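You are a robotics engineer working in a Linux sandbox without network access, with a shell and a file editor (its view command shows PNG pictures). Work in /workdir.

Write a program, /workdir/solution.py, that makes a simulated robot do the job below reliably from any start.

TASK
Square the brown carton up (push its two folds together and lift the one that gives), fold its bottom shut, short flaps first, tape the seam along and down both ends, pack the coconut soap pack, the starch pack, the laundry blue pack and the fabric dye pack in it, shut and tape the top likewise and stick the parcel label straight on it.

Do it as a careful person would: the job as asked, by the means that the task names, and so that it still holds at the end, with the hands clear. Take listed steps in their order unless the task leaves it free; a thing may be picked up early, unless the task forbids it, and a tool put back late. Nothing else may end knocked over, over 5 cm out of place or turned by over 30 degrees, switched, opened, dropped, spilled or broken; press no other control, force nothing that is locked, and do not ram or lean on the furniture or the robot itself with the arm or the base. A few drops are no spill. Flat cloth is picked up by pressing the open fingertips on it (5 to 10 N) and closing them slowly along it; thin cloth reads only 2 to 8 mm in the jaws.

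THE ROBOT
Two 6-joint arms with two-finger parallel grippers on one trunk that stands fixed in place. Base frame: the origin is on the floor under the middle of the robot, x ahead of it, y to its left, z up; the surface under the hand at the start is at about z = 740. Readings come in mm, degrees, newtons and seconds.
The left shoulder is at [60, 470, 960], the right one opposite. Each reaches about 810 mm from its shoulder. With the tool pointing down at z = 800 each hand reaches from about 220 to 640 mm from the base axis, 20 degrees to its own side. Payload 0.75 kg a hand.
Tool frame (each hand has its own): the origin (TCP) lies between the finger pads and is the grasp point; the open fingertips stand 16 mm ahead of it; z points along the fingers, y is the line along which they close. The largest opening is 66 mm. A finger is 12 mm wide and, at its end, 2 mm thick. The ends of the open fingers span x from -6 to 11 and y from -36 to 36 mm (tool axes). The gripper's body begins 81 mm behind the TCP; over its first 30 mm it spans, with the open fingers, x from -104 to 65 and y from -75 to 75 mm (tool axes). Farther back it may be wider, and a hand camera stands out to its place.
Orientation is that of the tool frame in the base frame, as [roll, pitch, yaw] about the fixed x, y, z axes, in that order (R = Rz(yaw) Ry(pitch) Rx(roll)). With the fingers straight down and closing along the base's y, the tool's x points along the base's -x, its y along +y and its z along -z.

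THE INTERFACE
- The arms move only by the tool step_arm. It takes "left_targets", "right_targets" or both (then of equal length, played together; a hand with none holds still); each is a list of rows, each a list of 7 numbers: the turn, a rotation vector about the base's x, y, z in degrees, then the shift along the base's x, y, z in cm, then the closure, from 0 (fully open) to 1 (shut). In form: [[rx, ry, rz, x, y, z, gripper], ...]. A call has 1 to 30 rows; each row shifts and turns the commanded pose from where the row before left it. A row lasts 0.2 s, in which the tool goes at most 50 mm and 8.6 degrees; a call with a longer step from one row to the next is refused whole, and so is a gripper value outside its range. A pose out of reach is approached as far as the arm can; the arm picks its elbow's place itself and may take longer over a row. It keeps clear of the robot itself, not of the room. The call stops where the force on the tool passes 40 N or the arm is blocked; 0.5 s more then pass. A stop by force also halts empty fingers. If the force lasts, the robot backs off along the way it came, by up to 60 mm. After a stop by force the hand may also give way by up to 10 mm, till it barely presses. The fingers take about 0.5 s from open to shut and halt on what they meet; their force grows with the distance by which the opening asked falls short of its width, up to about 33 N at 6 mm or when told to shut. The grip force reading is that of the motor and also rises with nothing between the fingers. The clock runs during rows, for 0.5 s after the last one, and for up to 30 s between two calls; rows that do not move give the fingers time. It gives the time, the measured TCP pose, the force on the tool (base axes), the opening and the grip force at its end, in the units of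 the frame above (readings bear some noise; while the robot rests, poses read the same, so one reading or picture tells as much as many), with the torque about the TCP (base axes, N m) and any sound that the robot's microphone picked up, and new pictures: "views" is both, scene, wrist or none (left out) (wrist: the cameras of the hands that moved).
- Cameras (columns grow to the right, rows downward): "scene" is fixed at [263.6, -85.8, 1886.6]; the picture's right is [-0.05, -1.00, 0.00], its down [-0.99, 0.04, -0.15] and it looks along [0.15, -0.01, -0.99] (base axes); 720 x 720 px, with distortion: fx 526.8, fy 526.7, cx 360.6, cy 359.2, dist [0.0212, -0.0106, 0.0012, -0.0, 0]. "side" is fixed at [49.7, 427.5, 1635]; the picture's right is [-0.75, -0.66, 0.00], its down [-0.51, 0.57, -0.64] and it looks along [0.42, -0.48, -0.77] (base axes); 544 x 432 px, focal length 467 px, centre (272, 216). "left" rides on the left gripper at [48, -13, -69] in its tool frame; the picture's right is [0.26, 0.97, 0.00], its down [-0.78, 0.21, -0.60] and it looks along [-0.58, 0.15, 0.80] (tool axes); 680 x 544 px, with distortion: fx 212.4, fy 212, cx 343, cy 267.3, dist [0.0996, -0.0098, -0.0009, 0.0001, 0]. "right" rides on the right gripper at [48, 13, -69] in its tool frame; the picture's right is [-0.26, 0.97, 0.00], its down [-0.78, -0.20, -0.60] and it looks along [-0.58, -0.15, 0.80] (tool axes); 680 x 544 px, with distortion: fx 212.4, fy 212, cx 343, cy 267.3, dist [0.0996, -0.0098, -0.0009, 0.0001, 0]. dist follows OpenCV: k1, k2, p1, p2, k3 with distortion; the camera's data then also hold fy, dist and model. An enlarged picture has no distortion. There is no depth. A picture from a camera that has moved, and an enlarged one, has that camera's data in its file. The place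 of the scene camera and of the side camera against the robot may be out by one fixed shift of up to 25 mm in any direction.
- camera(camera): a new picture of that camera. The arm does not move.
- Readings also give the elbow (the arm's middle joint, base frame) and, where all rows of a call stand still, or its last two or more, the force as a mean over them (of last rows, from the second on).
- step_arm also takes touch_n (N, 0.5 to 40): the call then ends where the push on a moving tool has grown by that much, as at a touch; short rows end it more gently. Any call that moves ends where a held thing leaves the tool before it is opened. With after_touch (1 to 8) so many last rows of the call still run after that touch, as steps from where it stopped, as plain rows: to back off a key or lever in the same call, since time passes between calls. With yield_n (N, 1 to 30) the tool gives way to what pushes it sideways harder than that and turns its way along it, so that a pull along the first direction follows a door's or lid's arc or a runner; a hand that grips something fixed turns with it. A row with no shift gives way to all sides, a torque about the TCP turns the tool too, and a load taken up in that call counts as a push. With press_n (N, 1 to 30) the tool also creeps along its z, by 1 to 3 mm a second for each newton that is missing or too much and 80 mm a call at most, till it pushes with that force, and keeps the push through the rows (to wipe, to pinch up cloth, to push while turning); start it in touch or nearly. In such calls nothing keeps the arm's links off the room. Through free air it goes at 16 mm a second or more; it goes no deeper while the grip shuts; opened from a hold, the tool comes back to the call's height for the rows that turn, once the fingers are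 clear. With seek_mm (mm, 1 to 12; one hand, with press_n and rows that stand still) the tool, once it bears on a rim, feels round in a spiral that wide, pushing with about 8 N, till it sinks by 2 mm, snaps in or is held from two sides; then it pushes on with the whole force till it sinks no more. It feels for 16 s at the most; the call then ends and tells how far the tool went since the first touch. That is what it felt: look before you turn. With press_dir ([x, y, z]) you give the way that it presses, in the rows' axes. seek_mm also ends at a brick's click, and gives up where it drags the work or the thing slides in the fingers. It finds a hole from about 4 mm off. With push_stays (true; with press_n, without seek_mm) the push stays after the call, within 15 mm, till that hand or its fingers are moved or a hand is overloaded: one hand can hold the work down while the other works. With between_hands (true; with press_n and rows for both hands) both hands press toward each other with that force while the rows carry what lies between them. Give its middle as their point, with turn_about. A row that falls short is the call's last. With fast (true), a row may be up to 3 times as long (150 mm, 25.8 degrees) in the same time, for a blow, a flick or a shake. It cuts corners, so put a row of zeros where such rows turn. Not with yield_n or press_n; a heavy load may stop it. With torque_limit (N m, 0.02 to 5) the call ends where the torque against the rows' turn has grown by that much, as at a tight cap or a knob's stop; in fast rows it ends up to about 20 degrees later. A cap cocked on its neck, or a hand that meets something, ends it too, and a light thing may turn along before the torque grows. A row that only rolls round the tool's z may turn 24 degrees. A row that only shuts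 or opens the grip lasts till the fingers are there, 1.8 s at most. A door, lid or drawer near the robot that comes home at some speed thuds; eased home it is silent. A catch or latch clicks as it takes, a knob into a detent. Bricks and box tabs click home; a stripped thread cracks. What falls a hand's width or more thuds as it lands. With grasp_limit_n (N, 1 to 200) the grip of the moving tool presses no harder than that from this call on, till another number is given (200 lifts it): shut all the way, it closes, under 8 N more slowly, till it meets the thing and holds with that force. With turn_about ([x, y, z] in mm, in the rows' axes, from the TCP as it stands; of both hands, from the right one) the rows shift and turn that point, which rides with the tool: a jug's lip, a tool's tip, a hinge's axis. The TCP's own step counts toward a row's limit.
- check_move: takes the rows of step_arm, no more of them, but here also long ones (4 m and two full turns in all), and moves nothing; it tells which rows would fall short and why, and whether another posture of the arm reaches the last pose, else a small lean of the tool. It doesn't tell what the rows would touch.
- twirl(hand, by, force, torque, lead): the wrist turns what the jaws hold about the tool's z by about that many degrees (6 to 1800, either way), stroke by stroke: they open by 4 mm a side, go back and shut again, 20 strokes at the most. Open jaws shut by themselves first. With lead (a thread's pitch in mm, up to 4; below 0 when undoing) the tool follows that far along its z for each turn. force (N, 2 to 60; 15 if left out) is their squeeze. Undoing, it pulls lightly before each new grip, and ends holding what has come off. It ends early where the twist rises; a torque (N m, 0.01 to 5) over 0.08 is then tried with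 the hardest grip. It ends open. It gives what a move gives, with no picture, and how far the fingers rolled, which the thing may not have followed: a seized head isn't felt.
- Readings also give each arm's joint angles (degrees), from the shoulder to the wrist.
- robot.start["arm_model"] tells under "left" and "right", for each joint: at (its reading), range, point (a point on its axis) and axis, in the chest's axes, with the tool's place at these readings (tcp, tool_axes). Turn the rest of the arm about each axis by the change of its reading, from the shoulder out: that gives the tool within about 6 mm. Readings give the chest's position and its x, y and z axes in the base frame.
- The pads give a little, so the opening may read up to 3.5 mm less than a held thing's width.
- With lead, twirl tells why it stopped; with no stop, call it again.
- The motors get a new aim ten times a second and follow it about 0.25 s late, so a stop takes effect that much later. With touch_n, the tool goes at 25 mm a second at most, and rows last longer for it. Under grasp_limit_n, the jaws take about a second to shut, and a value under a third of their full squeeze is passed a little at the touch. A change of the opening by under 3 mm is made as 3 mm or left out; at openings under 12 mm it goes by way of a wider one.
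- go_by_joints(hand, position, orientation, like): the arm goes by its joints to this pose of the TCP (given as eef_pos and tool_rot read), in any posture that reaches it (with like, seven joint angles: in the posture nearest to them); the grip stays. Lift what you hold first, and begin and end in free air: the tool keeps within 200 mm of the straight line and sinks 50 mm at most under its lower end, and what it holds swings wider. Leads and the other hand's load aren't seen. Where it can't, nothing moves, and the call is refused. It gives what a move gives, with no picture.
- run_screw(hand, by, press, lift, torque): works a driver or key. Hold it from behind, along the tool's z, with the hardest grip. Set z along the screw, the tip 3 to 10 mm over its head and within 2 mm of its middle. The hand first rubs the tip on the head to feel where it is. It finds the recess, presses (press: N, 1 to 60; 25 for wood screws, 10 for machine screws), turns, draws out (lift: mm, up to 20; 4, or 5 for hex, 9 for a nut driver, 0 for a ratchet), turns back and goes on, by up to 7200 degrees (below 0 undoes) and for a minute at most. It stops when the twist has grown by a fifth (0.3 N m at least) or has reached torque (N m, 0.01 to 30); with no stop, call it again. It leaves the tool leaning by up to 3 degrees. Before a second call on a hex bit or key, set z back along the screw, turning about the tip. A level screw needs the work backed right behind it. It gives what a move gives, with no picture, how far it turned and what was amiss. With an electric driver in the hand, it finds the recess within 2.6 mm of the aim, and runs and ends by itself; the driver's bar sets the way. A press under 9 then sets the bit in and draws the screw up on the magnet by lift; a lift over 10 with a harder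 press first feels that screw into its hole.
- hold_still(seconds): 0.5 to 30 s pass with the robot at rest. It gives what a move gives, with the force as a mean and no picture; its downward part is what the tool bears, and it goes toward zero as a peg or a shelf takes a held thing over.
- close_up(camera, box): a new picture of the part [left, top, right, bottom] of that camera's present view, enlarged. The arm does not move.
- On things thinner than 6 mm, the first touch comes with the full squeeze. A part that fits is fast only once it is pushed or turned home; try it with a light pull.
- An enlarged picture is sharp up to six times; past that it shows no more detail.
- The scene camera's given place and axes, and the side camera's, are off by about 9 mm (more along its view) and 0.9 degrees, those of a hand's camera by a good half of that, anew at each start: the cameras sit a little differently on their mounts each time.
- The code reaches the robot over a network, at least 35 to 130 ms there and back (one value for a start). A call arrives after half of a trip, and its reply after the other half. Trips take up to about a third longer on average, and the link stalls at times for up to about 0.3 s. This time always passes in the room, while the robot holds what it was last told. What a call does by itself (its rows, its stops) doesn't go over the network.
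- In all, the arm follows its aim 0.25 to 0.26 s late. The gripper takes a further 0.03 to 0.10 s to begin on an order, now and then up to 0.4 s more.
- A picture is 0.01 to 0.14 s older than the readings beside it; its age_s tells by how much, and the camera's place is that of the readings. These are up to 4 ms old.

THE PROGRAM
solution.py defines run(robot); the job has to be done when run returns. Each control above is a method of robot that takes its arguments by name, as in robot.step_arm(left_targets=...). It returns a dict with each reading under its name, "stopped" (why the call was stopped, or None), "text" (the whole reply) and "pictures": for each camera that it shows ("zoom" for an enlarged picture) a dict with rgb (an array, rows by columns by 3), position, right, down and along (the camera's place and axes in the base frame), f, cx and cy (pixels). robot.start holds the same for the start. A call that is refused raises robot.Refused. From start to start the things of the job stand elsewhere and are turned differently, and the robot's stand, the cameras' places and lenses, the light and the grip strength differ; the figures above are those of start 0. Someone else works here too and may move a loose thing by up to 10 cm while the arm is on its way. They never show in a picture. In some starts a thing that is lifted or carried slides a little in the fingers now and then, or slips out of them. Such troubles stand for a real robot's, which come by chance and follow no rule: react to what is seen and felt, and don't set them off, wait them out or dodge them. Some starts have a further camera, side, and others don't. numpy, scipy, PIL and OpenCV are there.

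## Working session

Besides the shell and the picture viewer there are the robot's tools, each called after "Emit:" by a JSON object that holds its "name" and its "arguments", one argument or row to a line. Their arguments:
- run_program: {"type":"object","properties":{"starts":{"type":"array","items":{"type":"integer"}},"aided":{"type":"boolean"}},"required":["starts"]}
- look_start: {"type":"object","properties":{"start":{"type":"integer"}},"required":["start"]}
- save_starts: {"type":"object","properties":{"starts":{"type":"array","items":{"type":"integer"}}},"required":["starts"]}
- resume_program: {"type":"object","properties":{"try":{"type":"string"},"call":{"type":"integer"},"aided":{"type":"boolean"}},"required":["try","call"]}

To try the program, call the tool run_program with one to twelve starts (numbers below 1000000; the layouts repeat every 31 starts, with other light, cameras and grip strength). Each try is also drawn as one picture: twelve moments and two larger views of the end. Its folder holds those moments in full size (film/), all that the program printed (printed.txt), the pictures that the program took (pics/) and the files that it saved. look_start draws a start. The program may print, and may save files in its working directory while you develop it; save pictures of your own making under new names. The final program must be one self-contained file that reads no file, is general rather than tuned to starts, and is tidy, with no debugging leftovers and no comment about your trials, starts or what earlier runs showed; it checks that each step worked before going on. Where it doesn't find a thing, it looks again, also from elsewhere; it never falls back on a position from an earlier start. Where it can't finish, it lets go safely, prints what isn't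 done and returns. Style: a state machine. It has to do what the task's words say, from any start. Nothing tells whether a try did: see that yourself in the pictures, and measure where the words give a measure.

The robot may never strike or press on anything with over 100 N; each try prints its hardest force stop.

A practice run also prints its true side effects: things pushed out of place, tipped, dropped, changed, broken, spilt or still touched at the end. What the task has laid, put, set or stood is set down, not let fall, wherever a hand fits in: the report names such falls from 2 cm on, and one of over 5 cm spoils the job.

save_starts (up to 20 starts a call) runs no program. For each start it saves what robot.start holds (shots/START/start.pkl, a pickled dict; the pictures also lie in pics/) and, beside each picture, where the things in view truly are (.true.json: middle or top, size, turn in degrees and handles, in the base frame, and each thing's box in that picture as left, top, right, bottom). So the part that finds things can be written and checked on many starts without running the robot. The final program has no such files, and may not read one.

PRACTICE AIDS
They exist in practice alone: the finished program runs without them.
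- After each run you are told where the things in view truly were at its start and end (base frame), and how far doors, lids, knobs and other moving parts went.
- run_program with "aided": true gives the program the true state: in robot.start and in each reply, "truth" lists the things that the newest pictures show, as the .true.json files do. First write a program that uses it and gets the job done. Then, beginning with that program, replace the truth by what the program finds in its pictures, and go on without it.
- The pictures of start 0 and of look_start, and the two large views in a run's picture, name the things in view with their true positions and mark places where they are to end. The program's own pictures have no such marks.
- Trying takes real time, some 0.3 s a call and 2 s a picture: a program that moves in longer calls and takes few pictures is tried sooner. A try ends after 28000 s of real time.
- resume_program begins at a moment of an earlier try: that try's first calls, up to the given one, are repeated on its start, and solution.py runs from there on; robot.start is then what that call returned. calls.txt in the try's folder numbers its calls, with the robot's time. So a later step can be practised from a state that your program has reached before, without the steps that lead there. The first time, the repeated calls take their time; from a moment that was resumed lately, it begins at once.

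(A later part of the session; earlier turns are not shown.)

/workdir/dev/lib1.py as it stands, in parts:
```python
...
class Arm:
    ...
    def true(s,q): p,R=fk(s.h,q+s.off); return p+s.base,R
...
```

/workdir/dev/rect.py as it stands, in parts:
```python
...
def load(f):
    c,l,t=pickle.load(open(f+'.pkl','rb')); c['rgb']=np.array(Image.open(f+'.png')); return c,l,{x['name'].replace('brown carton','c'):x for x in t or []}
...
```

```bash
cd /workdir && python3 - <<'E'
import json,glob,pickle
for f in sorted(glob.glob('runs/008_start*/*.pkl')+glob.glob('runs/004_start0/*.pkl')):
    try: d=pickle.load(open(f,'rb'))
    except Exception as e: continue
    if not isinstance(d,tuple) or len(d)<3 or not d[2]: continue
    for t in d[2]:
        if 'gun' in t['name'] or 'tape' in t['name'] or 'feeder' in t['name']: print(f,{k:v for k,v in t.items() if k!='box'})
E
```

```text
runs/004_start0/a0.pkl {'name': 'blue tape gun', 'centre': [468.0, -410.0, 769.0], 'size': [307.0, 125.0, 58.0], 'yaw': -3.0, 'tilt': 0, 'foot_top_z': [740.0, 798.0], 'handles': [[374.0, -422.0, 769.0]]}
runs/004_start0/a0.pkl {'name': 'label feeder', 'centre': [506.0, -586.0, 777.0], 'size': [120.0, 118.0, 75.0], 'yaw': -115.0, 'tilt': 0, 'foot_top_z': [740.0, 815.0]}
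runs/004_start0/a1.pkl {'name': 'blue tape gun', 'centre': [468.0, -410.0, 769.0], 'size': [307.0, 125.0, 58.0], 'yaw': -3.0, 'tilt': 0, 'foot_top_z': [740.0, 798.0], 'handles': [[374.0, -422.0, 769.0]]}
runs/004_start0/a1.pkl {'name': 'label feeder', 'centre': [506.0, -586.0, 777.0], 'size': [120.0, 118.0, 75.0], 'yaw': -115.0, 'tilt': 0, 'foot_top_z': [740.0, 815.0]}
runs/004_start0/b0.pkl {'name': 'blue tape gun', 'centre': [468.0, -410.0, 769.0], 'size': [307.0, 125.0, 58.0], 'yaw': -3.0, 'tilt': 0, 'foot_top_z': [740.0, 798.0], 'handles': [[374.0, -422.0, 769.0]]}
runs/004_start0/b0.pkl {'name': 'label feeder', 'centre': [506.0, -586.0, 777.0], 'size': [120.0, 118.0, 75.0], 'yaw': -115.0, 'tilt': 0, 'foot_top_z': [740.0, 815.0]}
runs/004_start0/b1.pkl {'name': 'blue tape gun', 'centre': [468.0, -410.0, 769.0], 'size': [307.0, 125.0, 58.0], 'yaw': -3.0, 'tilt': 0, 'foot_top_z': [740.0, 798.0], 'handles': [[374.0, -422.0, 769.0]]}
runs/004_start0/b1.pkl {'name': 'label feeder', 'centre': [506.0, -586.0, 777.0], 'size': [120.0, 118.0, 75.0], 'yaw': -115.0, 'tilt': 0, 'foot_top_z': [740.0, 815.0]}
runs/004_start0/b2.pkl {'name': 'label feeder', 'centre': [506.0, -586.0, 777.0], 'size': [120.0, 118.0, 75.0], 'yaw': -115.0, 'tilt': 0, 'foot_top_z': [740.0, 815.0]}
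runs/004_start0/b2.pkl {'name': 'blue tape gun', 'centre': [468.0, -410.0, 769.0], 'size': [307.0, 125.0, 58.0], 'yaw': -3.0, 'tilt': 0, 'foot_top_z': [740.0, 798.0], 'handles': [[374.0, -422.0, 769.0]]}
runs/004_start0/b3.pkl {'name': 'label feeder', 'centre': [506.0, -586.0, 777.0], 'size': [120.0, 118.0, 75.0], 'yaw': -115.0, 'tilt': 0, 'foot_top_z': [740.0, 815.0]}
runs/004_start0/b3.pkl {'name': 'blue tape gun', 'centre': [468.0, -410.0, 769.0], 'size': [307.0, 125.0, 58.0], 'yaw': -3.0, 'tilt': 0, 'foot_top_z': [740.0, 798.0], 'handles': [[374.0, -422.0, 769.0]]}
runs/004_start0/b4.pkl {'name': 'label feeder', 'centre': [506.0, -586.0, 777.0], 'size': [120.0, 118.0, 75.0], 'yaw': -115.0, 'tilt': 0, 'foot_top_z': [740.0, 815.0]}
runs/004_start0/b4.pkl {'name': 'blue tape gun', 'centre': [468.0, -410.0, 769.0], 'size': [307.0, 125.0, 58.0], 'yaw': -3.0, 'tilt': 0, 'foot_top_z': [740.0, 798.0], 'handles': [[374.0, -422.0, 769.0]]}
runs/004_start0/c0.pkl {'name': 'blue tape gun', 'centre': [468.0, -410.0, 769.0], 'size': [307.0, 125.0, 58.0], 'yaw': -3.0, 'tilt': 0, 'foot_top_z': [740.0, 798.0], 'handles': [[374.0, -422.0, 769.0]]}
runs/004_start0/c0.pkl {'name': 'label feeder', 'centre': [506.0, -586.0, 777.0], 'size': [120.0, 118.0, 75.0], 'yaw': -115.0, 'tilt': 0, 'foot_top_z': [740.0, 815.0]}
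runs/004_start0/c1.pkl {'name': 'blue tape gun', 'centre': [468.0, -410.0, 769.0], 'size': [307.0, 125.0, 58.0], 'yaw': -3.0, 'tilt': 0, 'foot_top_z': [740.0, 798.0], 'handles': [[374.0, -422.0, 769.0]]}
runs/004_start0/c1.pkl {'name': 'label feeder', 'centre': [506.0, -586.0, 777.0], 'size': [120.0, 118.0, 75.0], 'yaw': -115.0, 'tilt': 0, 'foot_top_z': [740.0, 815.0]}
runs/004_start0/c2.pkl {'name': 'label feeder', 'centre': [506.0, -586.0, 777.0], 'size': [120.0, 118.0, 75.0], 'yaw': -115.0, 'tilt': 0, 'foot_top_z': [740.0, 815.0]}
runs/004_start0/c2.pkl {'name': 'blue tape gun', 'centre': [468.0, -410.0, 769.0], 'size': [307.0, 125.0, 58.0], 'yaw': -3.0, 'tilt': 0, 'foot_top_z': [740.0, 798.0], 'handles': [[374.0, -422.0, 769.0]]}
runs/004_start0/c3.pkl {'name': 'label feeder', 'centre': [506.0, -586.0, 777.0], 'size': [120.0, 118.0, 75.0], 'yaw': -115.0, 'tilt': 0, 'foot_top_z': [740.0, 815.0]}
runs/004_start0/c3.pkl {'name': 'blue tape gun', 'centre': [468.0, -410.0, 769.0], 'size': [307.0, 125.0, 58.0], 'yaw': -3.0, 'tilt': 0, 'foot_top_z': [740.0, 798.0], 'handles': [[374.0, -422.0, 769.0]]}
runs/004_start0/c4.pkl {'name': 'label feeder', 'centre': [506.0, -586.0, 777.0], 'size': [120.0, 118.0, 75.0], 'yaw': -115.0, 'tilt': 0, 'foot_top_z': [740.0, 815.0]}
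runs/004_start0/c4.pkl {'name': 'blue tape gun', 'centre': [468.0, -410.0, 769.0], 'size': [307.0, 125.0, 58.0], 'yaw': -3.0, 'tilt': 0, 'foot_top_z': [740.0, 798.0], 'handles': [[374.0, -422.0, 769.0]]}
runs/008_start0/left00.pkl {'name': 'blue tape gun', 'centre': [468.0, -410.0, 769.0], 'size': [307.0, 125.0, 58.0], 'yaw': -3.0, 'tilt': 0, 'foot_top_z': [740.0, 798.0], 'handles': [[374.0, -422.0, 769.0]]}
runs/008_start0/left00.pkl {'name': 'label feeder', 'centre': [506.0, -586.0, 777.0], 'size': [120.0, 118.0, 75.0], 'yaw': -115.0, 'tilt': 0, 'foot_top_z': [740.0, 815.0]}
runs/008_start0/left01.pkl {'name': 'blue tape gun', 'centre': [468.0, -410.0, 769.0], 'size': [307.0, 125.0, 58.0], 'yaw': -3.0, 'tilt': 0, 'foot_top_z': [740.0, 798.0], 'handles': [[374.0, -422.0, 769.0]]}
runs/008_start0/left02.pkl {'name': 'blue tape gun', 'centre': [468.0, -410.0, 769.0], 'size': [307.0, 125.0, 58.0], 'yaw': -3.0, 'tilt': 0, 'foot_top_z': [740.0, 798.0], 'handles': [[374.0, -422.0, 769.0]]}
runs/008_start0/left02.pkl {'name': 'label feeder', 'centre': [506.0, -586.0, 777.0], 'size': [120.0, 118.0, 75.0], 'yaw': -115.0, 'tilt': 0, 'foot_top_z': [740.0, 815.0]}
runs/008_start0/left03.pkl {'name': 'blue tape gun', 'centre': [468.0, -410.0, 769.0], 'size': [307.0, 125.0, 58.0], 'yaw': -3.0, 'tilt': 0, 'foot_top_z': [740.0, 798.0], 'handles': [[374.0, -422.0, 769.0]]}
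runs/008_start0/left03.pkl {'name': 'label feeder', 'centre': [506.0, -586.0, 777.0], 'size': [120.0, 118.0, 75.0], 'yaw': -115.0, 'tilt': 0, 'foot_top_z': [740.0, 815.0]}
runs/008_start0/left04.pkl {'name': 'blue tape gun', 'centre': [468.0, -410.0, 769.0], 'size': [307.0, 125.0, 58.0], 'yaw': -3.0, 'tilt': 0, 'foot_top_z': [740.0, 798.0], 'handles': [[374.0, -422.0, 769.0]]}
runs/008_start0/left04.pkl {'name': 'label feeder', 'centre': [506.0, -586.0, 777.0], 'size': [120.0, 118.0, 75.0], 'yaw': -115.0, 'tilt': 0, 'foot_top_z': [740.0, 815.0]}
runs/008_start0/left05.pkl {'name': 'blue tape gun', 'centre': [468.0, -410.0, 769.0], 'size': [307.0, 125.0, 58.0], 'yaw': -3.0, 'tilt': 0, 'foot_top_z': [740.0, 798.0], 'handles': [[374.0, -422.0, 769.0]]}
runs/008_start0/left05.pkl {'name': 'label feeder', 'centre': [506.0, -586.0, 777.0], 'size': [120.0, 118.0, 75.0], 'yaw': -115.0, 'tilt': 0, 'foot_top_z': [740.0, 815.0]}
runs/008_start0/left06.pkl {'name': 'blue tape gun', 'centre': [468.0, -410.0, 769.0], 'size': [307.0, 125.0, 58.0], 'yaw': -3.0, 'tilt': 0, 'foot_top_z': [740.0, 798.0], 'handles': [[374.0, -422.0, 769.0]]}
runs/008_start0/left06.pkl {'name': 'label feeder', 'centre': [506.0, -586.0, 777.0], 'size': [120.0, 118.0, 75.0], 'yaw': -115.0, 'tilt': 0, 'foot_top_z': [740.0, 815.0]}
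runs/008_start0/left07.pkl {'name': 'blue tape gun', 'centre': [468.0, -410.0, 769.0], 'size': [307.0, 125.0, 58.0], 'yaw': -3.0, 'tilt': 0, 'foot_top_z': [740.0, 798.0], 'handles': [[374.0, -422.0, 769.0]]}
runs/008_start0/left07.pkl {'name': 'label feeder', 'centre': [506.0, -586.0, 777.0], 'size': [120.0, 118.0, 75.0], 'yaw': -115.0, 'tilt': 0, 'foot_top_z': [740.0, 815.0]}
runs/008_start0/left08.pkl {'name': 'blue tape gun', 'centre': [468.0, -410.0, 769.0], 'size': [307.0, 125.0, 58.0], 'yaw': -3.0, 'tilt': 0, 'foot_top_z': [740.0, 798.0], 'handles': [[374.0, -422.0, 769.0]]}
runs/008_start0/left08.pkl {'name': 'label feeder', 'centre': [506.0, -586.0, 777.0], 'size': [120.0, 118.0, 75.0], 'yaw': -115.0, 'tilt': 0, 'foot_top_z': [740.0, 815.0]}
runs/008_start0/left09.pkl {'name': 'blue tape gun', 'centre': [468.0, -410.0, 769.0], 'size': [307.0, 125.0, 58.0], 'yaw': -3.0, 'tilt': 0, 'foot_top_z': [740.0, 798.0], 'handles': [[374.0, -422.0, 769.0]]}
runs/008_start0/left10.pkl {'name': 'blue tape gun', 'centre': [468.0, -410.0, 769.0], 'size': [307.0, 125.0, 58.0], 'yaw': -3.0, 'tilt': 0, 'foot_top_z': [740.0, 798.0], 'handles': [[374.0, -422.0, 769.0]]}
runs/008_start0/left10.pkl {'name': 'label feeder', 'centre': [506.0, -586.0, 777.0], 'size': [120.0, 118.0, 75.0], 'yaw': -115.0, 'tilt': 0, 'foot_top_z': [740.0, 815.0]}
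runs/008_start0/left11.pkl {'name': 'blue tape gun', 'centre': [468.0, -410.0, 769.0], 'size': [307.0, 125.0, 58.0], 'yaw': -3.0, 'tilt': 0, 'foot_top_z': [740.0, 798.0], 'handles': [[374.0, -422.0, 769.0]]}
runs/008_start0/left12.pkl {'name': 'blue tape gun', 'centre': [468.0, -410.0, 769.0], 'size': [307.0, 125.0, 58.0], 'yaw': -3.0, 'tilt': 0, 'foot_top_z': [740.0, 798.0], 'handles': [[374.0, -422.0, 769.0]]}
runs/008_start0/left13.pkl {'name': 'blue tape gun', 'centre': [468.0, -410.0, 769.0], 'size': [307.0, 125.0, 58.0], 'yaw': -3.0, 'tilt': 0, 'foot_top_z': [740.0, 798.0], 'handles': [[374.0, -422.0, 769.0]]}
runs/008_start0/left13.pkl {'name': 'label feeder', 'centre': [506.0, -586.0, 777.0], 'size': [120.0, 118.0, 75.0], 'yaw': -115.0, 'tilt': 0, 'foot_top_z': [740.0, 815.0]}
runs/008_start0/left14.pkl {'name': 'blue tape gun', 'centre': [468.0, -410.0, 769.0], 'size': [307.0, 125.0, 58.0], 'yaw': -3.0, 'tilt': 0, 'foot_top_z': [740.0, 798.0], 'handles': [[374.0, -422.0, 769.0]]}
runs/008_start0/left15.pkl {'name': 'blue tape gun', 'centre': [468.0, -410.0, 769.0], 'size': [307.0, 125.0, 58.0], 'yaw': -3.0, 'tilt': 0, 'foot_top_z': [740.0, 798.0], 'handles': [[374.0, -422.0, 769.0]]}
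runs/008_start0/right01.pkl {'name': 'blue tape gun', 'centre': [468.0, -410.0, 769.0], 'size': [307.0, 125.0, 58.0], 'yaw': -3.0, 'tilt': 0, 'foot_top_z': [740.0, 798.0], 'handles': [[374.0, -422.0, 769.0]]}
runs/008_start0/right03.pkl {'name': 'blue tape gun', 'centre': [468.0, -410.0, 769.0], 'size': [307.0, 125.0, 58.0], 'yaw': -3.0, 'tilt': 0, 'foot_top_z': [740.0, 798.0], 'handles': [[374.0, -422.0, 769.0]]}
runs/008_start0/right04.pkl {'name': 'blue tape gun', 'centre': [468.0, -410.0, 769.0], 'size': [307.0, 125.0, 58.0], 'yaw': -3.0, 'tilt': 0, 'foot_top_z': [740.0, 798.0], 'handles': [[374.0, -422.0, 769.0]]}
runs/008_start0/right07.pkl {'name': 'blue tape gun', 'centre': [468.0, -410.0, 769.0], 'size': [307.0, 125.0, 58.0], 'yaw': -3.0, 'tilt': 0, 'foot_top_z': [740.0, 798.0], 'handles': [[374.0, -422.0, 769.0]]}
runs/008_start0/right08.pkl {'name': 'blue tape gun', 'centre': [468.0, -410.0, 769.0], 'size': [307.0, 125.0, 58.0], 'yaw': -3.0, 'tilt': 0, 'foot_top_z': [740.0, 798.0], 'handles': [[374.0, -422.0, 769.0]]}
runs/008_start0/right09.pkl {'name': 'blue tape gun', 'centre': [468.0, -410.0, 769.0], 'size': [307.0, 125.0, 58.0], 'yaw': -3.0, 'tilt': 0, 'foot_top_z': [740.0, 798.0], 'handles': [[374.0, -422.0, 769.0]]}
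runs/008_start0/right11.pkl {'name': 'blue tape gun', 'centre': [468.0, -410.0, 769.0], 'size': [307.0, 125.0, 58.0], 'yaw': -3.0, 'tilt': 0, 'foot_top_z': [740.0, 798.0], 'handles': [[374.0, -422.0, 769.0]]}
runs/008_start0/right13.pkl {'name': 'blue tape gun', 'centre': [468.0, -410.0, 769.0], 'size': [307.0, 125.0, 58.0], 'yaw': -3.0, 'tilt': 0, 'foot_top_z': [740.0, 798.0], 'handles': [[374.0, -422.0, 769.0]]}
runs/008_start0/scene.pkl {'name': 'blue tape gun', 'centre': [468.0, -410.0, 769.0], 'size': [307.0, 125.0, 58.0], 'yaw': -3.0, 'tilt': 0, 'foot_top_z': [740.0, 798.0], 'handles': [[374.0, -422.0, 769.0]]}
runs/008_start0/scene.pkl {'name': 'label feeder', 'centre': [506.0, -586.0, 777.0], 'size': [120.0, 118.0, 75.0], 'yaw': -115.0, 'tilt': 0, 'foot_top_z': [740.0, 815.0]}
runs/008_start0/zoom.pkl {'name': 'blue tape gun', 'centre': [468.0, -410.0, 769.0], 'size': [307.0, 125.0, 58.0], 'yaw': -3.0, 'tilt': 0, 'foot_top_z': [740.0, 798.0], 'handles': [[374.0, -422.0, 769.0]]}
runs/008_start0/zoom.pkl {'name': 'label feeder', 'centre': [506.0, -586.0, 777.0], 'size': [120.0, 118.0, 75.0], 'yaw': -115.0, 'tilt': 0, 'foot_top_z': [740.0, 815.0]}
runs/008_start15/left00.pkl {'name': 'label feeder', 'centre': [446.0, -522.0, 777.0], 'size': [120.0, 118.0, 75.0], 'yaw': -90.0, 'tilt': 0, 'foot_top_z': [740.0, 815.0]}
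runs/008_start15/left00.pkl {'name': 'blue tape gun', 'centre': [451.0, -364.0, 769.0], 'size': [307.0, 125.0, 58.0], 'yaw': 0.0, 'tilt': 0, 'foot_top_z': [740.0, 798.0], 'handles': [[357.0, -382.0, 769.0]]}
runs/008_start15/left01.pkl {'name': 'label feeder', 'centre': [446.0, -522.0, 777.0], 'size': [120.0, 118.0, 75.0], 'yaw': -90.0, 'tilt': 0, 'foot_top_z': [740.0, 815.0]}
runs/008_start15/left01.pkl {'name': 'blue tape gun', 'centre': [451.0, -364.0, 769.0], 'size': [307.0, 125.0, 58.0], 'yaw': 0.0, 'tilt': 0, 'foot_top_z': [740.0, 798.0], 'handles': [[357.0, -382.0, 769.0]]}
runs/008_start15/left02.pkl {'name': 'label feeder', 'centre': [446.0, -522.0, 777.0], 'size': [120.0, 118.0, 75.0], 'yaw': -90.0, 'tilt': 0, 'foot_top_z': [740.0, 815.0]}
runs/008_start15/left02.pkl {'name': 'blue tape gun', 'centre': [451.0, -364.0, 769.0], 'size': [307.0, 125.0, 58.0], 'yaw': 0.0, 'tilt': 0, 'foot_top_z': [740.0, 798.0], 'handles': [[357.0, -382.0, 769.0]]}
runs/008_start15/left03.pkl {'name': 'label feeder', 'centre': [446.0, -522.0, 777.0], 'size': [120.0, 118.0, 75.0], 'yaw': -90.0, 'tilt': 0, 'foot_top_z': [740.0, 815.0]}
runs/008_start15/left03.pkl {'name': 'blue tape gun', 'centre': [451.0, -364.0, 769.0], 'size': [307.0, 125.0, 58.0], 'yaw': 0.0, 'tilt': 0, 'foot_top_z': [740.0, 798.0], 'handles': [[357.0, -382.0, 769.0]]}
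runs/008_start15/left04.pkl {'name': 'label feeder', 'centre': [446.0, -522.0, 777.0], 'size': [120.0, 118.0, 75.0], 'yaw': -90.0, 'tilt': 0, 'foot_top_z': [740.0, 815.0]}
runs/008_start15/left04.pkl {'name': 'blue tape gun', 'centre': [451.0, -364.0, 769.0], 'size': [307.0, 125.0, 58.0], 'yaw': 0.0, 'tilt': 0, 'foot_top_z': [740.0, 798.0], 'handles': [[357.0, -382.0, 769.0]]}
runs/008_start15/left05.pkl {'name': 'label feeder', 'centre': [446.0, -522.0, 777.0], 'size': [120.0, 118.0, 75.0], 'yaw': -90.0, 'tilt': 0, 'foot_top_z': [740.0, 815.0]}
runs/008_start15/left05.pkl {'name': 'blue tape gun', 'centre': [451.0, -364.0, 769.0], 'size': [307.0, 125.0, 58.0], 'yaw': 0.0, 'tilt': 0, 'foot_top_z': [740.0, 798.0], 'handles': [[357.0, -382.0, 769.0]]}
runs/008_start15/left06.pkl {'name': 'label feeder', 'centre': [446.0, -522.0, 777.0], 'size': [120.0, 118.0, 75.0], 'yaw': -90.0, 'tilt': 0, 'foot_top_z': [740.0, 815.0]}
runs/008_start15/left06.pkl {'name': 'blue tape gun', 'centre': [451.0, -364.0, 769.0], 'size': [307.0, 125.0, 58.0], 'yaw': 0.0, 'tilt': 0, 'foot_top_z': [740.0, 798.0], 'handles': [[357.0, -382.0, 769.0]]}
runs/008_start15/left07.pkl {'name': 'label feeder', 'centre': [446.0, -522.0, 777.0], 'size': [120.0, 118.0, 75.0], 'yaw': -90.0, 'tilt': 0, 'foot_top_z': [740.0, 815.0]}
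runs/008_start15/left07.pkl {'name': 'blue tape gun', 'centre': [451.0, -364.0, 769.0], 'size': [307.0, 125.0, 58.0], 'yaw': 0.0, 'tilt': 0, 'foot_top_z': [740.0, 798.0], 'handles': [[357.0, -382.0, 769.0]]}
runs/008_start15/left08.pkl {'name': 'label feeder', 'centre': [446.0, -522.0, 777.0], 'size': [120.0, 118.0, 75.0], 'yaw': -90.0, 'tilt': 0, 'foot_top_z': [740.0, 815.0]}
< truncated lines 80-88 >
...e': [446.0, -522.0, 777.0], 'size': [120.0, 118.0, 75.0], 'yaw': -90.0, 'tilt': 0, 'foot_top_z': [740.0, 815.0]}
runs/008_start15/left13.pkl {'name': 'blue tape gun', 'centre': [451.0, -364.0, 769.0], 'size': [307.0, 125.0, 58.0], 'yaw': 0.0, 'tilt': 0, 'foot_top_z': [740.0, 798.0], 'handles': [[357.0, -382.0, 769.0]]}
runs/008_start15/left14.pkl {'name': 'label feeder', 'centre': [446.0, -522.0, 777.0], 'size': [120.0, 118.0, 75.0], 'yaw': -90.0, 'tilt': 0, 'foot_top_z': [740.0, 815.0]}
runs/008_start15/left15.pkl {'name': 'label feeder', 'centre': [446.0, -522.0, 777.0], 'size': [120.0, 118.0, 75.0], 'yaw': -90.0, 'tilt': 0, 'foot_top_z': [740.0, 815.0]}
runs/008_start15/right00.pkl {'name': 'blue tape gun', 'centre': [451.0, -364.0, 769.0], 'size': [307.0, 125.0, 58.0], 'yaw': 0.0, 'tilt': 0, 'foot_top_z': [740.0, 798.0], 'handles': [[357.0, -382.0, 769.0]]}
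runs/008_start15/right01.pkl {'name': 'blue tape gun', 'centre': [451.0, -364.0, 769.0], 'size': [307.0, 125.0, 58.0], 'yaw': 0.0, 'tilt': 0, 'foot_top_z': [740.0, 798.0], 'handles': [[357.0, -382.0, 769.0]]}
runs/008_start15/right02.pkl {'name': 'blue tape gun', 'centre': [451.0, -364.0, 769.0], 'size': [307.0, 125.0, 58.0], 'yaw': 0.0, 'tilt': 0, 'foot_top_z': [740.0, 798.0], 'handles': [[357.0, -382.0, 769.0]]}
runs/008_start15/right04.pkl {'name': 'blue tape gun', 'centre': [451.0, -364.0, 769.0], 'size': [307.0, 125.0, 58.0], 'yaw': 0.0, 'tilt': 0, 'foot_top_z': [740.0, 798.0], 'handles': [[357.0, -382.0, 769.0]]}
runs/008_start15/right05.pkl {'name': 'blue tape gun', 'centre': [451.0, -364.0, 769.0], 'size': [307.0, 125.0, 58.0], 'yaw': 0.0, 'tilt': 0, 'foot_top_z': [740.0, 798.0], 'handles': [[357.0, -382.0, 769.0]]}
runs/008_start15/right06.pkl {'name': 'blue tape gun', 'centre': [451.0, -364.0, 769.0], 'size': [307.0, 125.0, 58.0], 'yaw': 0.0, 'tilt': 0, 'foot_top_z': [740.0, 798.0], 'handles': [[357.0, -382.0, 769.0]]}
runs/008_start15/right06.pkl {'name': 'label feeder', 'centre': [446.0, -522.0, 777.0], 'size': [120.0, 118.0, 75.0], 'yaw': -90.0, 'tilt': 0, 'foot_top_z': [740.0, 815.0]}
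runs/008_start15/right07.pkl {'name': 'blue tape gun', 'centre': [451.0, -364.0, 769.0], 'size': [307.0, 125.0, 58.0], 'yaw': 0.0, 'tilt': 0, 'foot_top_z': [740.0, 798.0], 'handles': [[357.0, -382.0, 769.0]]}
runs/008_start15/right08.pkl {'name': 'blue tape gun', 'centre': [451.0, -364.0, 769.0], 'size': [307.0, 125.0, 58.0], 'yaw': 0.0, 'tilt': 0, 'foot_top_z': [740.0, 798.0], 'handles': [[357.0, -382.0, 769.0]]}
runs/008_start15/right08.pkl {'name': 'label feeder', 'centre': [446.0, -522.0, 777.0], 'size': [120.0, 118.0, 75.0], 'yaw': -90.0, 'tilt': 0, 'foot_top_z': [740.0, 815.0]}
runs/008_start15/right09.pkl {'name': 'blue tape gun', 'centre': [451.0, -364.0, 769.0], 'size': [307.0, 125.0, 58.0], 'yaw': 0.0, 'tilt': 0, 'foot_top_z': [740.0, 798.0], 'handles': [[357.0, -382.0, 769.0]]}
runs/008_start15/right11.pkl {'name': 'blue tape gun', 'centre': [451.0, -364.0, 769.0], 'size': [307.0, 125.0, 58.0], 'yaw': 0.0, 'tilt': 0, 'foot_top_z': [740.0, 798.0], 'handles': [[357.0, -382.0, 769.0]]}
runs/008_start15/right12.pkl {'name': 'blue tape gun', 'centre': [451.0, -364.0, 769.0], 'size': [307.0, 125.0, 58.0], 'yaw': 0.0, 'tilt': 0, 'foot_top_z': [740.0, 798.0], 'handles': [[357.0, -382.0, 769.0]]}
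runs/008_start15/right12.pkl {'name': 'label feeder', 'centre': [446.0, -522.0, 777.0], 'size': [120.0, 118.0, 75.0], 'yaw': -90.0, 'tilt': 0, 'foot_top_z': [740.0, 815.0]}
runs/008_start15/right13.pkl {'name': 'blue tape gun', 'centre': [451.0, -364.0, 769.0], 'size': [307.0, 125.0, 58.0], 'yaw': 0.0, 'tilt': 0, 'foot_top_z': [740.0, 798.0], 'handles': [[357.0, -382.0, 769.0]]}
runs/008_start15/right14.pkl {'name': 'blue tape gun', 'centre': [451.0, -364.0, 769.0], 'size': [307.0, 125.0, 58.0], 'yaw': 0.0, 'tilt': 0, 'foot_top_z': [740.0, 798.0], 'handles': [[357.0, -382.0, 769.0]]}
runs/008_start15/right15.pkl {'name': 'blue tape gun', 'centre': [451.0, -364.0, 769.0], 'size': [307.0, 125.0, 58.0], 'yaw': 0.0, 'tilt': 0, 'foot_top_z': [740.0, 798.0], 'handles': [[357.0, -382.0, 769.0]]}
runs/008_start15/scene.pkl {'name': 'label feeder', 'centre': [446.0, -522.0, 777.0], 'size': [120.0, 118.0, 75.0], 'yaw': -90.0, 'tilt': 0, 'foot_top_z': [740.0, 815.0]}
runs/008_start15/scene.pkl {'name': 'blue tape gun', 'centre': [451.0, -364.0, 769.0], 'size': [307.0, 125.0, 58.0], 'yaw': 0.0, 'tilt': 0, 'foot_top_z': [740.0, 798.0], 'handles': [[357.0, -382.0, 769.0]]}
runs/008_start15/zoom.pkl {'name': 'label feeder', 'centre': [446.0, -522.0, 777.0], 'size': [120.0, 118.0, 75.0], 'yaw': -90.0, 'tilt': 0, 'foot_top_z': [740.0, 815.0]}
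runs/008_start15/zoom.pkl {'name': 'blue tape gun', 'centre': [451.0, -364.0, 769.0], 'size': [307.0, 125.0, 58.0], 'yaw': 0.0, 'tilt': 0, 'foot_top_z': [740.0, 798.0], 'handles': [[357.0, -382.0, 769.0]]}
runs/008_start4/left00.pkl {'name': 'label feeder', 'centre': [446.0, -472.0, 777.0], 'size': [120.0, 118.0, 75.0], 'yaw': -90.0, 'tilt': 0, 'foot_top_z': [740.0, 815.0]}
runs/008_start4/left00.pkl {'name': 'blue tape gun', 'centre': [451.0, -314.0, 769.0], 'size': [307.0, 125.0, 58.0], 'yaw': 0.0, 'tilt': 0, 'foot_top_z': [740.0, 798.0], 'handles': [[357.0, -332.0, 769.0]]}
runs/008_start4/left01.pkl {'name': 'label feeder', 'centre': [446.0, -472.0, 777.0], 'size': [120.0, 118.0, 75.0], 'yaw': -90.0, 'tilt': 0, 'foot_top_z': [740.0, 815.0]}
runs/008_start4/left01.pkl {'name': 'blue tape gun', 'centre': [451.0, -314.0, 769.0], 'size': [307.0, 125.0, 58.0], 'yaw': 0.0, 'tilt': 0, 'foot_top_z': [740.0, 798.0], 'handles': [[357.0, -332.0, 769.0]]}
runs/008_start4/left02.pkl {'name': 'label feeder', 'centre': [446.0, -472.0, 777.0], 'size': [120.0, 118.0, 75.0], 'yaw': -90.0, 'tilt': 0, 'foot_top_z': [740.0, 815.0]}
runs/008_start4/left03.pkl {'name': 'label feeder', 'centre': [446.0, -472.0, 777.0], 'size': [120.0, 118.0, 75.0], 'yaw': -90.0, 'tilt': 0, 'foot_top_z': [740.0, 815.0]}
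runs/008_start4/left03.pkl {'name': 'blue tape gun', 'centre': [451.0, -314.0, 769.0], 'size': [307.0, 125.0, 58.0], 'yaw': 0.0, 'tilt': 0, 'foot_top_z': [740.0, 798.0], 'handles': [[357.0, -332.0, 769.0]]}
runs/008_start4/left04.pkl {'name': 'label feeder', 'centre': [446.0, -472.0, 777.0], 'size': [120.0, 118.0, 75.0], 'yaw': -90.0, 'tilt': 0, 'foot_top_z': [740.0, 815.0]}
runs/008_start4/left04.pkl {'name': 'blue tape gun', 'centre': [451.0, -314.0, 769.0], 'size': [307.0, 125.0, 58.0], 'yaw': 0.0, 'tilt': 0, 'foot_top_z': [740.0, 798.0], 'handles': [[357.0, -332.0, 769.0]]}
runs/008_start4/left05.pkl {'name': 'label feeder', 'centre': [446.0, -472.0, 777.0], 'size': [120.0, 118.0, 75.0], 'yaw': -90.0, 'tilt': 0, 'foot_top_z': [740.0, 815.0]}
runs/008_start4/left06.pkl {'name': 'label feeder', 'centre': [446.0, -472.0, 777.0], 'size': [120.0, 118.0, 75.0], 'yaw': -90.0, 'tilt': 0, 'foot_top_z': [740.0, 815.0]}
runs/008_start4/left06.pkl {'name': 'blue tape gun', 'centre': [451.0, -314.0, 769.0], 'size': [307.0, 125.0, 58.0], 'yaw': 0.0, 'tilt': 0, 'foot_top_z': [740.0, 798.0], 'handles': [[357.0, -332.0, 769.0]]}
runs/008_start4/left07.pkl {'name': 'label feeder', 'centre': [446.0, -472.0, 777.0], 'size': [120.0, 118.0, 75.0], 'yaw': -90.0, 'tilt': 0, 'foot_top_z': [740.0, 815.0]}
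runs/008_start4/left07.pkl {'name': 'blue tape gun', 'centre': [451.0, -314.0, 769.0], 'size': [307.0, 125.0, 58.0], 'yaw': 0.0, 'tilt': 0, 'foot_top_z': [740.0, 798.0], 'handles': [[357.0, -332.0, 769.0]]}
runs/008_start4/left08.pkl {'name': 'label feeder', 'centre': [446.0, -472.0, 777.0], 'size': [120.0, 118.0, 75.0], 'yaw': -90.0, 'tilt': 0, 'foot_top_z': [740.0, 815.0]}
runs/008_start4/left08.pkl {'name': 'blue tape gun', 'centre': [451.0, -314.0, 769.0], 'size': [307.0, 125.0, 58.0], 'yaw': 0.0, 'tilt': 0, 'foot_top_z': [740.0, 798.0], 'handles': [[357.0, -332.0, 769.0]]}
runs/008_start4/left09.pkl {'name': 'label feeder', 'centre': [446.0, -472.0, 777.0], 'size': [120.0, 118.0, 75.0], 'yaw': -90.0, 'tilt': 0, 'foot_top_z': [740.0, 815.0]}
runs/008_start4/left09.pkl {'name': 'blue tape gun', 'centre': [451.0, -314.0, 769.0], 'size': [307.0, 125.0, 58.0], 'yaw': 0.0, 'tilt': 0, 'foot_top_z': [740.0, 798.0], 'handles': [[357.0, -332.0, 769.0]]}
runs/008_start4/left10.pkl {'name': 'label feeder', 'centre': [446.0, -472.0, 777.0], 'size': [120.0, 118.0, 75.0], 'yaw': -90.0, 'tilt': 0, 'foot_top_z': [740.0, 815.0]}
runs/008_start4/left10.pkl {'name': 'blue tape gun', 'centre': [451.0, -314.0, 769.0], 'size': [307.0, 125.0, 58.0], 'yaw': 0.0, 'tilt': 0, 'foot_top_z': [740.0, 798.0], 'handles': [[357.0, -332.0, 769.0]]}
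runs/008_start4/left11.pkl {'name': 'label feeder', 'centre': [446.0, -472.0, 777.0], 'size': [120.0, 118.0, 75.0], 'yaw': -90.0, 'tilt': 0, 'foot_top_z': [740.0, 815.0]}
runs/008_start4/left11.pkl {'name': 'blue tape gun', 'centre': [451.0, -314.0, 769.0], 'size': [307.0, 125.0, 58.0], 'yaw': 0.0, 'tilt': 0, 'foot_top_z': [740.0, 798.0], 'handles': [[357.0, -332.0, 769.0]]}
runs/008_start4/left12.pkl {'name': 'label feeder', 'centre': [446.0, -472.0, 777.0], 'size': [120.0, 118.0, 75.0], 'yaw': -90.0, 'tilt': 0, 'foot_top_z': [740.0, 815.0]}
runs/008_start4/left12.pkl {'name': 'blue tape gun', 'centre': [451.0, -314.0, 769.0], 'size': [307.0, 125.0, 58.0], 'yaw': 0.0, 'tilt': 0, 'foot_top_z': [740.0, 798.0], 'handles': [[357.0, -332.0, 769.0]]}
runs/008_start4/left13.pkl {'name': 'label feeder', 'centre': [446.0, -472.0, 777.0], 'size': [120.0, 118.0, 75.0], 'yaw': -90.0, 'tilt': 0, 'foot_top_z': [740.0, 815.0]}
runs/008_start4/left13.pkl {'name': 'blue tape gun', 'centre': [451.0, -314.0, 769.0], 'size': [307.0, 125.0, 58.0], 'yaw': 0.0, 'tilt': 0, 'foot_top_z': [740.0, 798.0], 'handles': [[357.0, -332.0, 769.0]]}
runs/008_start4/left14.pkl {'name': 'label feeder', 'centre': [446.0, -472.0, 777.0], 'size': [120.0, 118.0, 75.0], 'yaw': -90.0, 'tilt': 0, 'foot_top_z': [740.0, 815.0]}
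runs/008_start4/left15.pkl {'name': 'label feeder', 'centre': [446.0, -472.0, 777.0], 'size': [120.0, 118.0, 75.0], 'yaw': -90.0, 'tilt': 0, 'foot_top_z': [740.0, 815.0]}
runs/008_start4/right00.pkl {'name': 'blue tape gun', 'centre': [451.0, -314.0, 769.0], 'size': [307.0, 125.0, 58.0], 'yaw': 0.0, 'tilt': 0, 'foot_top_z': [740.0, 798.0], 'handles': [[357.0, -332.0, 769.0]]}
runs/008_start4/right00.pkl {'name': 'label feeder', 'centre': [446.0, -472.0, 777.0], 'size': [120.0, 118.0, 75.0], 'yaw': -90.0, 'tilt': 0, 'foot_top_z': [740.0, 815.0]}
runs/008_start4/right01.pkl {'name': 'blue tape gun', 'centre': [451.0, -314.0, 769.0], 'size': [307.0, 125.0, 58.0], 'yaw': 0.0, 'tilt': 0, 'foot_top_z': [740.0, 798.0], 'handles': [[357.0, -332.0, 769.0]]}
runs/008_start4/right02.pkl {'name': 'blue tape gun', 'centre': [451.0, -314.0, 769.0], 'size': [307.0, 125.0, 58.0], 'yaw': 0.0, 'tilt': 0, 'foot_top_z': [740.0, 798.0], 'handles': [[357.0, -332.0, 769.0]]}
runs/008_start4/right03.pkl {'name': 'blue tape gun', 'centre': [451.0, -314.0, 769.0], 'size': [307.0, 125.0, 58.0], 'yaw': 0.0, 'tilt': 0, 'foot_top_z': [740.0, 798.0], 'handles': [[357.0, -332.0, 769.0]]}
runs/008_start4/right04.pkl {'name': 'blue tape gun', 'centre': [451.0, -314.0, 769.0], 'size': [307.0, 125.0, 58.0], 'yaw': 0.0, 'tilt': 0, 'foot_top_z': [740.0, 798.0], 'handles': [[357.0, -332.0, 769.0]]}
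runs/008_start4/right04.pkl {'name': 'label feeder', 'centre': [446.0, -472.0, 777.0], 'size': [120.0, 118.0, 75.0], 'yaw': -90.0, 'tilt': 0, 'foot_top_z': [740.0, 815.0]}
runs/008_start4/right05.pkl {'name': 'blue tape gun', 'centre': [451.0, -314.0, 769.0], 'size': [307.0, 125.0, 58.0], 'yaw': 0.0, 'tilt': 0, 'foot_top_z': [740.0, 798.0], 'handles': [[357.0, -332.0, 769.0]]}
runs/008_start4/right06.pkl {'name': 'blue tape gun', 'centre': [451.0, -314.0, 769.0], 'size': [307.0, 125.0, 58.0], 'yaw': 0.0, 'tilt': 0, 'foot_top_z': [740.0, 798.0], 'handles': [[357.0, -332.0, 769.0]]}
runs/008_start4/right07.pkl {'name': 'blue tape gun', 'centre': [451.0, -314.0, 769.0], 'size': [307.0, 125.0, 58.0], 'yaw': 0.0, 'tilt': 0, 'foot_top_z': [740.0, 798.0], 'handles': [[357.0, -332.0, 769.0]]}
runs/008_start4/right08.pkl {'name': 'blue tape gun', 'centre': [451.0, -314.0, 769.0], 'size': [307.0, 125.0, 58.0], 'yaw': 0.0, 'tilt': 0, 'foot_top_z': [740.0, 798.0], 'handles': [[357.0, -332.0, 769.0]]}
runs/008_start4/right08.pkl {'name': 'label feeder', 'centre': [446.0, -472.0, 777.0], 'size': [120.0, 118.0, 75.0], 'yaw': -90.0, 'tilt': 0, 'foot_top_z': [740.0, 815.0]}
runs/008_start4/right09.pkl {'name': 'blue tape gun', 'centre': [451.0, -314.0, 769.0], 'size': [307.0, 125.0, 58.0], 'yaw': 0.0, 'tilt': 0, 'foot_top_z': [740.0, 798.0], 'handles': [[357.0, -332.0, 769.0]]}
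runs/008_start4/right10.pkl {'name': 'blue tape gun', 'centre': [451.0, -314.0, 769.0], 'size': [307.0, 125.0, 58.0], 'yaw': 0.0, 'tilt': 0, 'foot_top_z': [740.0, 798.0], 'handles': [[357.0, -332.0, 769.0]]}
runs/008_start4/right11.pkl {'name': 'blue tape gun', 'centre': [451.0, -314.0, 769.0], 'size': [307.0, 125.0, 58.0], 'yaw': 0.0, 'tilt': 0, 'foot_top_z': [740.0, 798.0], 'handles': [[357.0, -332.0, 769.0]]}
runs/008_start4/right12.pkl {'name': 'blue tape gun', 'centre': [451.0, -314.0, 769.0], 'size': [307.0, 125.0, 58.0], 'yaw': 0.0, 'tilt': 0, 'foot_top_z': [740.0, 798.0], 'handles': [[357.0, -332.0, 769.0]]}
runs/008_start4/right13.pkl {'name': 'blue tape gun', 'centre': [451.0, -314.0, 769.0], 'size': [307.0, 125.0, 58.0], 'yaw': 0.0, 'tilt': 0, 'foot_top_z': [740.0, 798.0], 'handles': [[357.0, -332.0, 769.0]]}
runs/008_start4/right14.pkl {'name': 'blue tape gun', 'centre': [451.0, -314.0, 769.0], 'size': [307.0, 125.0, 58.0], 'yaw': 0.0, 'tilt': 0, 'foot_top_z': [740.0, 798.0], 'handles': [[357.0, -332.0, 769.0]]}
runs/008_start4/right14.pkl {'name': 'label feeder', 'centre': [446.0, -472.0, 777.0], 'size': [120.0, 118.0, 75.0], 'yaw': -90.0, 'tilt': 0, 'foot_top_z': [740.0, 815.0]}
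runs/008_start4/right15.pkl {'name': 'blue tape gun', 'centre': [451.0, -314.0, 769.0], 'size': [307.0, 125.0, 58.0], 'yaw': 0.0, 'tilt': 0, 'foot_top_z': [740.0, 798.0], 'handles': [[357.0, -332.0, 769.0]]}
runs/008_start4/scene.pkl {'name': 'label feeder', 'centre': [446.0, -472.0, 777.0], 'size': [120.0, 118.0, 75.0], 'yaw': -90.0, 'tilt': 0, 'foot_top_z': [740.0, 815.0]}
runs/008_start4/scene.pkl {'name': 'blue tape gun', 'centre': [451.0, -314.0, 769.0], 'size': [307.0, 125.0, 58.0], 'yaw': 0.0, 'tilt': 0, 'foot_top_z': [740.0, 798.0], 'handles': [[357.0, -332.0, 769.0]]}
runs/008_start4/zoom.pkl {'name': 'label feeder', 'centre': [446.0, -472.0, 777.0], 'size': [120.0, 118.0, 75.0], 'yaw': -90.0, 'tilt': 0, 'foot_top_z': [740.0, 815.0]}
runs/008_start4/zoom.pkl {'name': 'blue tape gun', 'centre': [451.0, -314.0, 769.0], 'size': [307.0, 125.0, 58.0], 'yaw': 0.0, 'tilt': 0, 'foot_top_z': [740.0, 798.0], 'handles': [[357.0, -332.0, 769.0]]}
```

```bash
cd /workdir && grep -h -o '"name": "[^"]*"' shots/*/pics/*.true.json | sort | uniq -c | grep -v carton; python3 - <<'E'
import json,glob
for s in range(31):
    for f in glob.glob(f'shots/{s}/pics/*.true.json'):
        g=[t for t in json.load(open(f))['things'] if 'gun' in t['name']]
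        if g: print(s,{k:v for k,v in g[0].items() if k not in('box','name')}); break
E
```

```text
     36 "name": "blue tape gun"
    124 "name": "coconut soap pack"
    124 "name": "fabric dye pack"
     96 "name": "goods tray"
      4 "name": "label feeder"
    124 "name": "laundry blue pack"
     16 "name": "orange t-shirt"
    124 "name": "parcel label"
    124 "name": "starch pack"
      8 "name": "white wash basket"
2 {'centre': [487.0, -321.0, 769.0], 'size': [307.0, 125.0, 58.0], 'yaw': -10.0, 'tilt': 0, 'foot_top_z': [740.0, 798.0], 'handles': [[392.0, -322.0, 769.0]]}
9 {'centre': [426.0, -200.0, 769.0], 'size': [307.0, 125.0, 58.0], 'yaw': -4.0, 'tilt': 0, 'foot_top_z': [740.0, 798.0], 'handles': [[331.0, -211.0, 769.0]]}
14 {'centre': [451.0, -215.0, 769.0], 'size': [307.0, 125.0, 58.0], 'yaw': 0.0, 'tilt': 0, 'foot_top_z': [740.0, 798.0], 'handles': [[357.0, -232.0, 769.0]]}
18 {'centre': [473.0, -254.0, 769.0], 'size': [307.0, 125.0, 58.0], 'yaw': 1.0, 'tilt': 0, 'foot_top_z': [740.0, 798.0], 'handles': [[380.0, -272.0, 769.0]]}
19 {'centre': [431.0, -407.0, 769.0], 'size': [307.0, 125.0, 58.0], 'yaw': -3.0, 'tilt': 0, 'foot_top_z': [740.0, 798.0], 'handles': [[337.0, -419.0, 769.0]]}
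24 {'centre': [455.0, -390.0, 769.0], 'size': [307.0, 125.0, 58.0], 'yaw': 7.0, 'tilt': 0, 'foot_top_z': [740.0, 798.0], 'handles': [[364.0, -419.0, 769.0]]}
25 {'centre': [450.0, -186.0, 769.0], 'size': [307.0, 125.0, 58.0], 'yaw': 0.0, 'tilt': 0, 'foot_top_z': [740.0, 798.0], 'handles': [[356.0, -204.0, 769.0]]}
27 {'centre': [501.0, -265.0, 769.0], 'size': [307.0, 125.0, 58.0], 'yaw': 0.0, 'tilt': 0, 'foot_top_z': [740.0, 798.0], 'handles': [[407.0, -282.0, 769.0]]}
28 {'centre': [495.0, -274.0, 769.0], 'size': [307.0, 125.0, 58.0], 'yaw': 14.0, 'tilt': 0, 'foot_top_z': [740.0, 798.0], 'handles': [[408.0, -313.0, 769.0]]}
```

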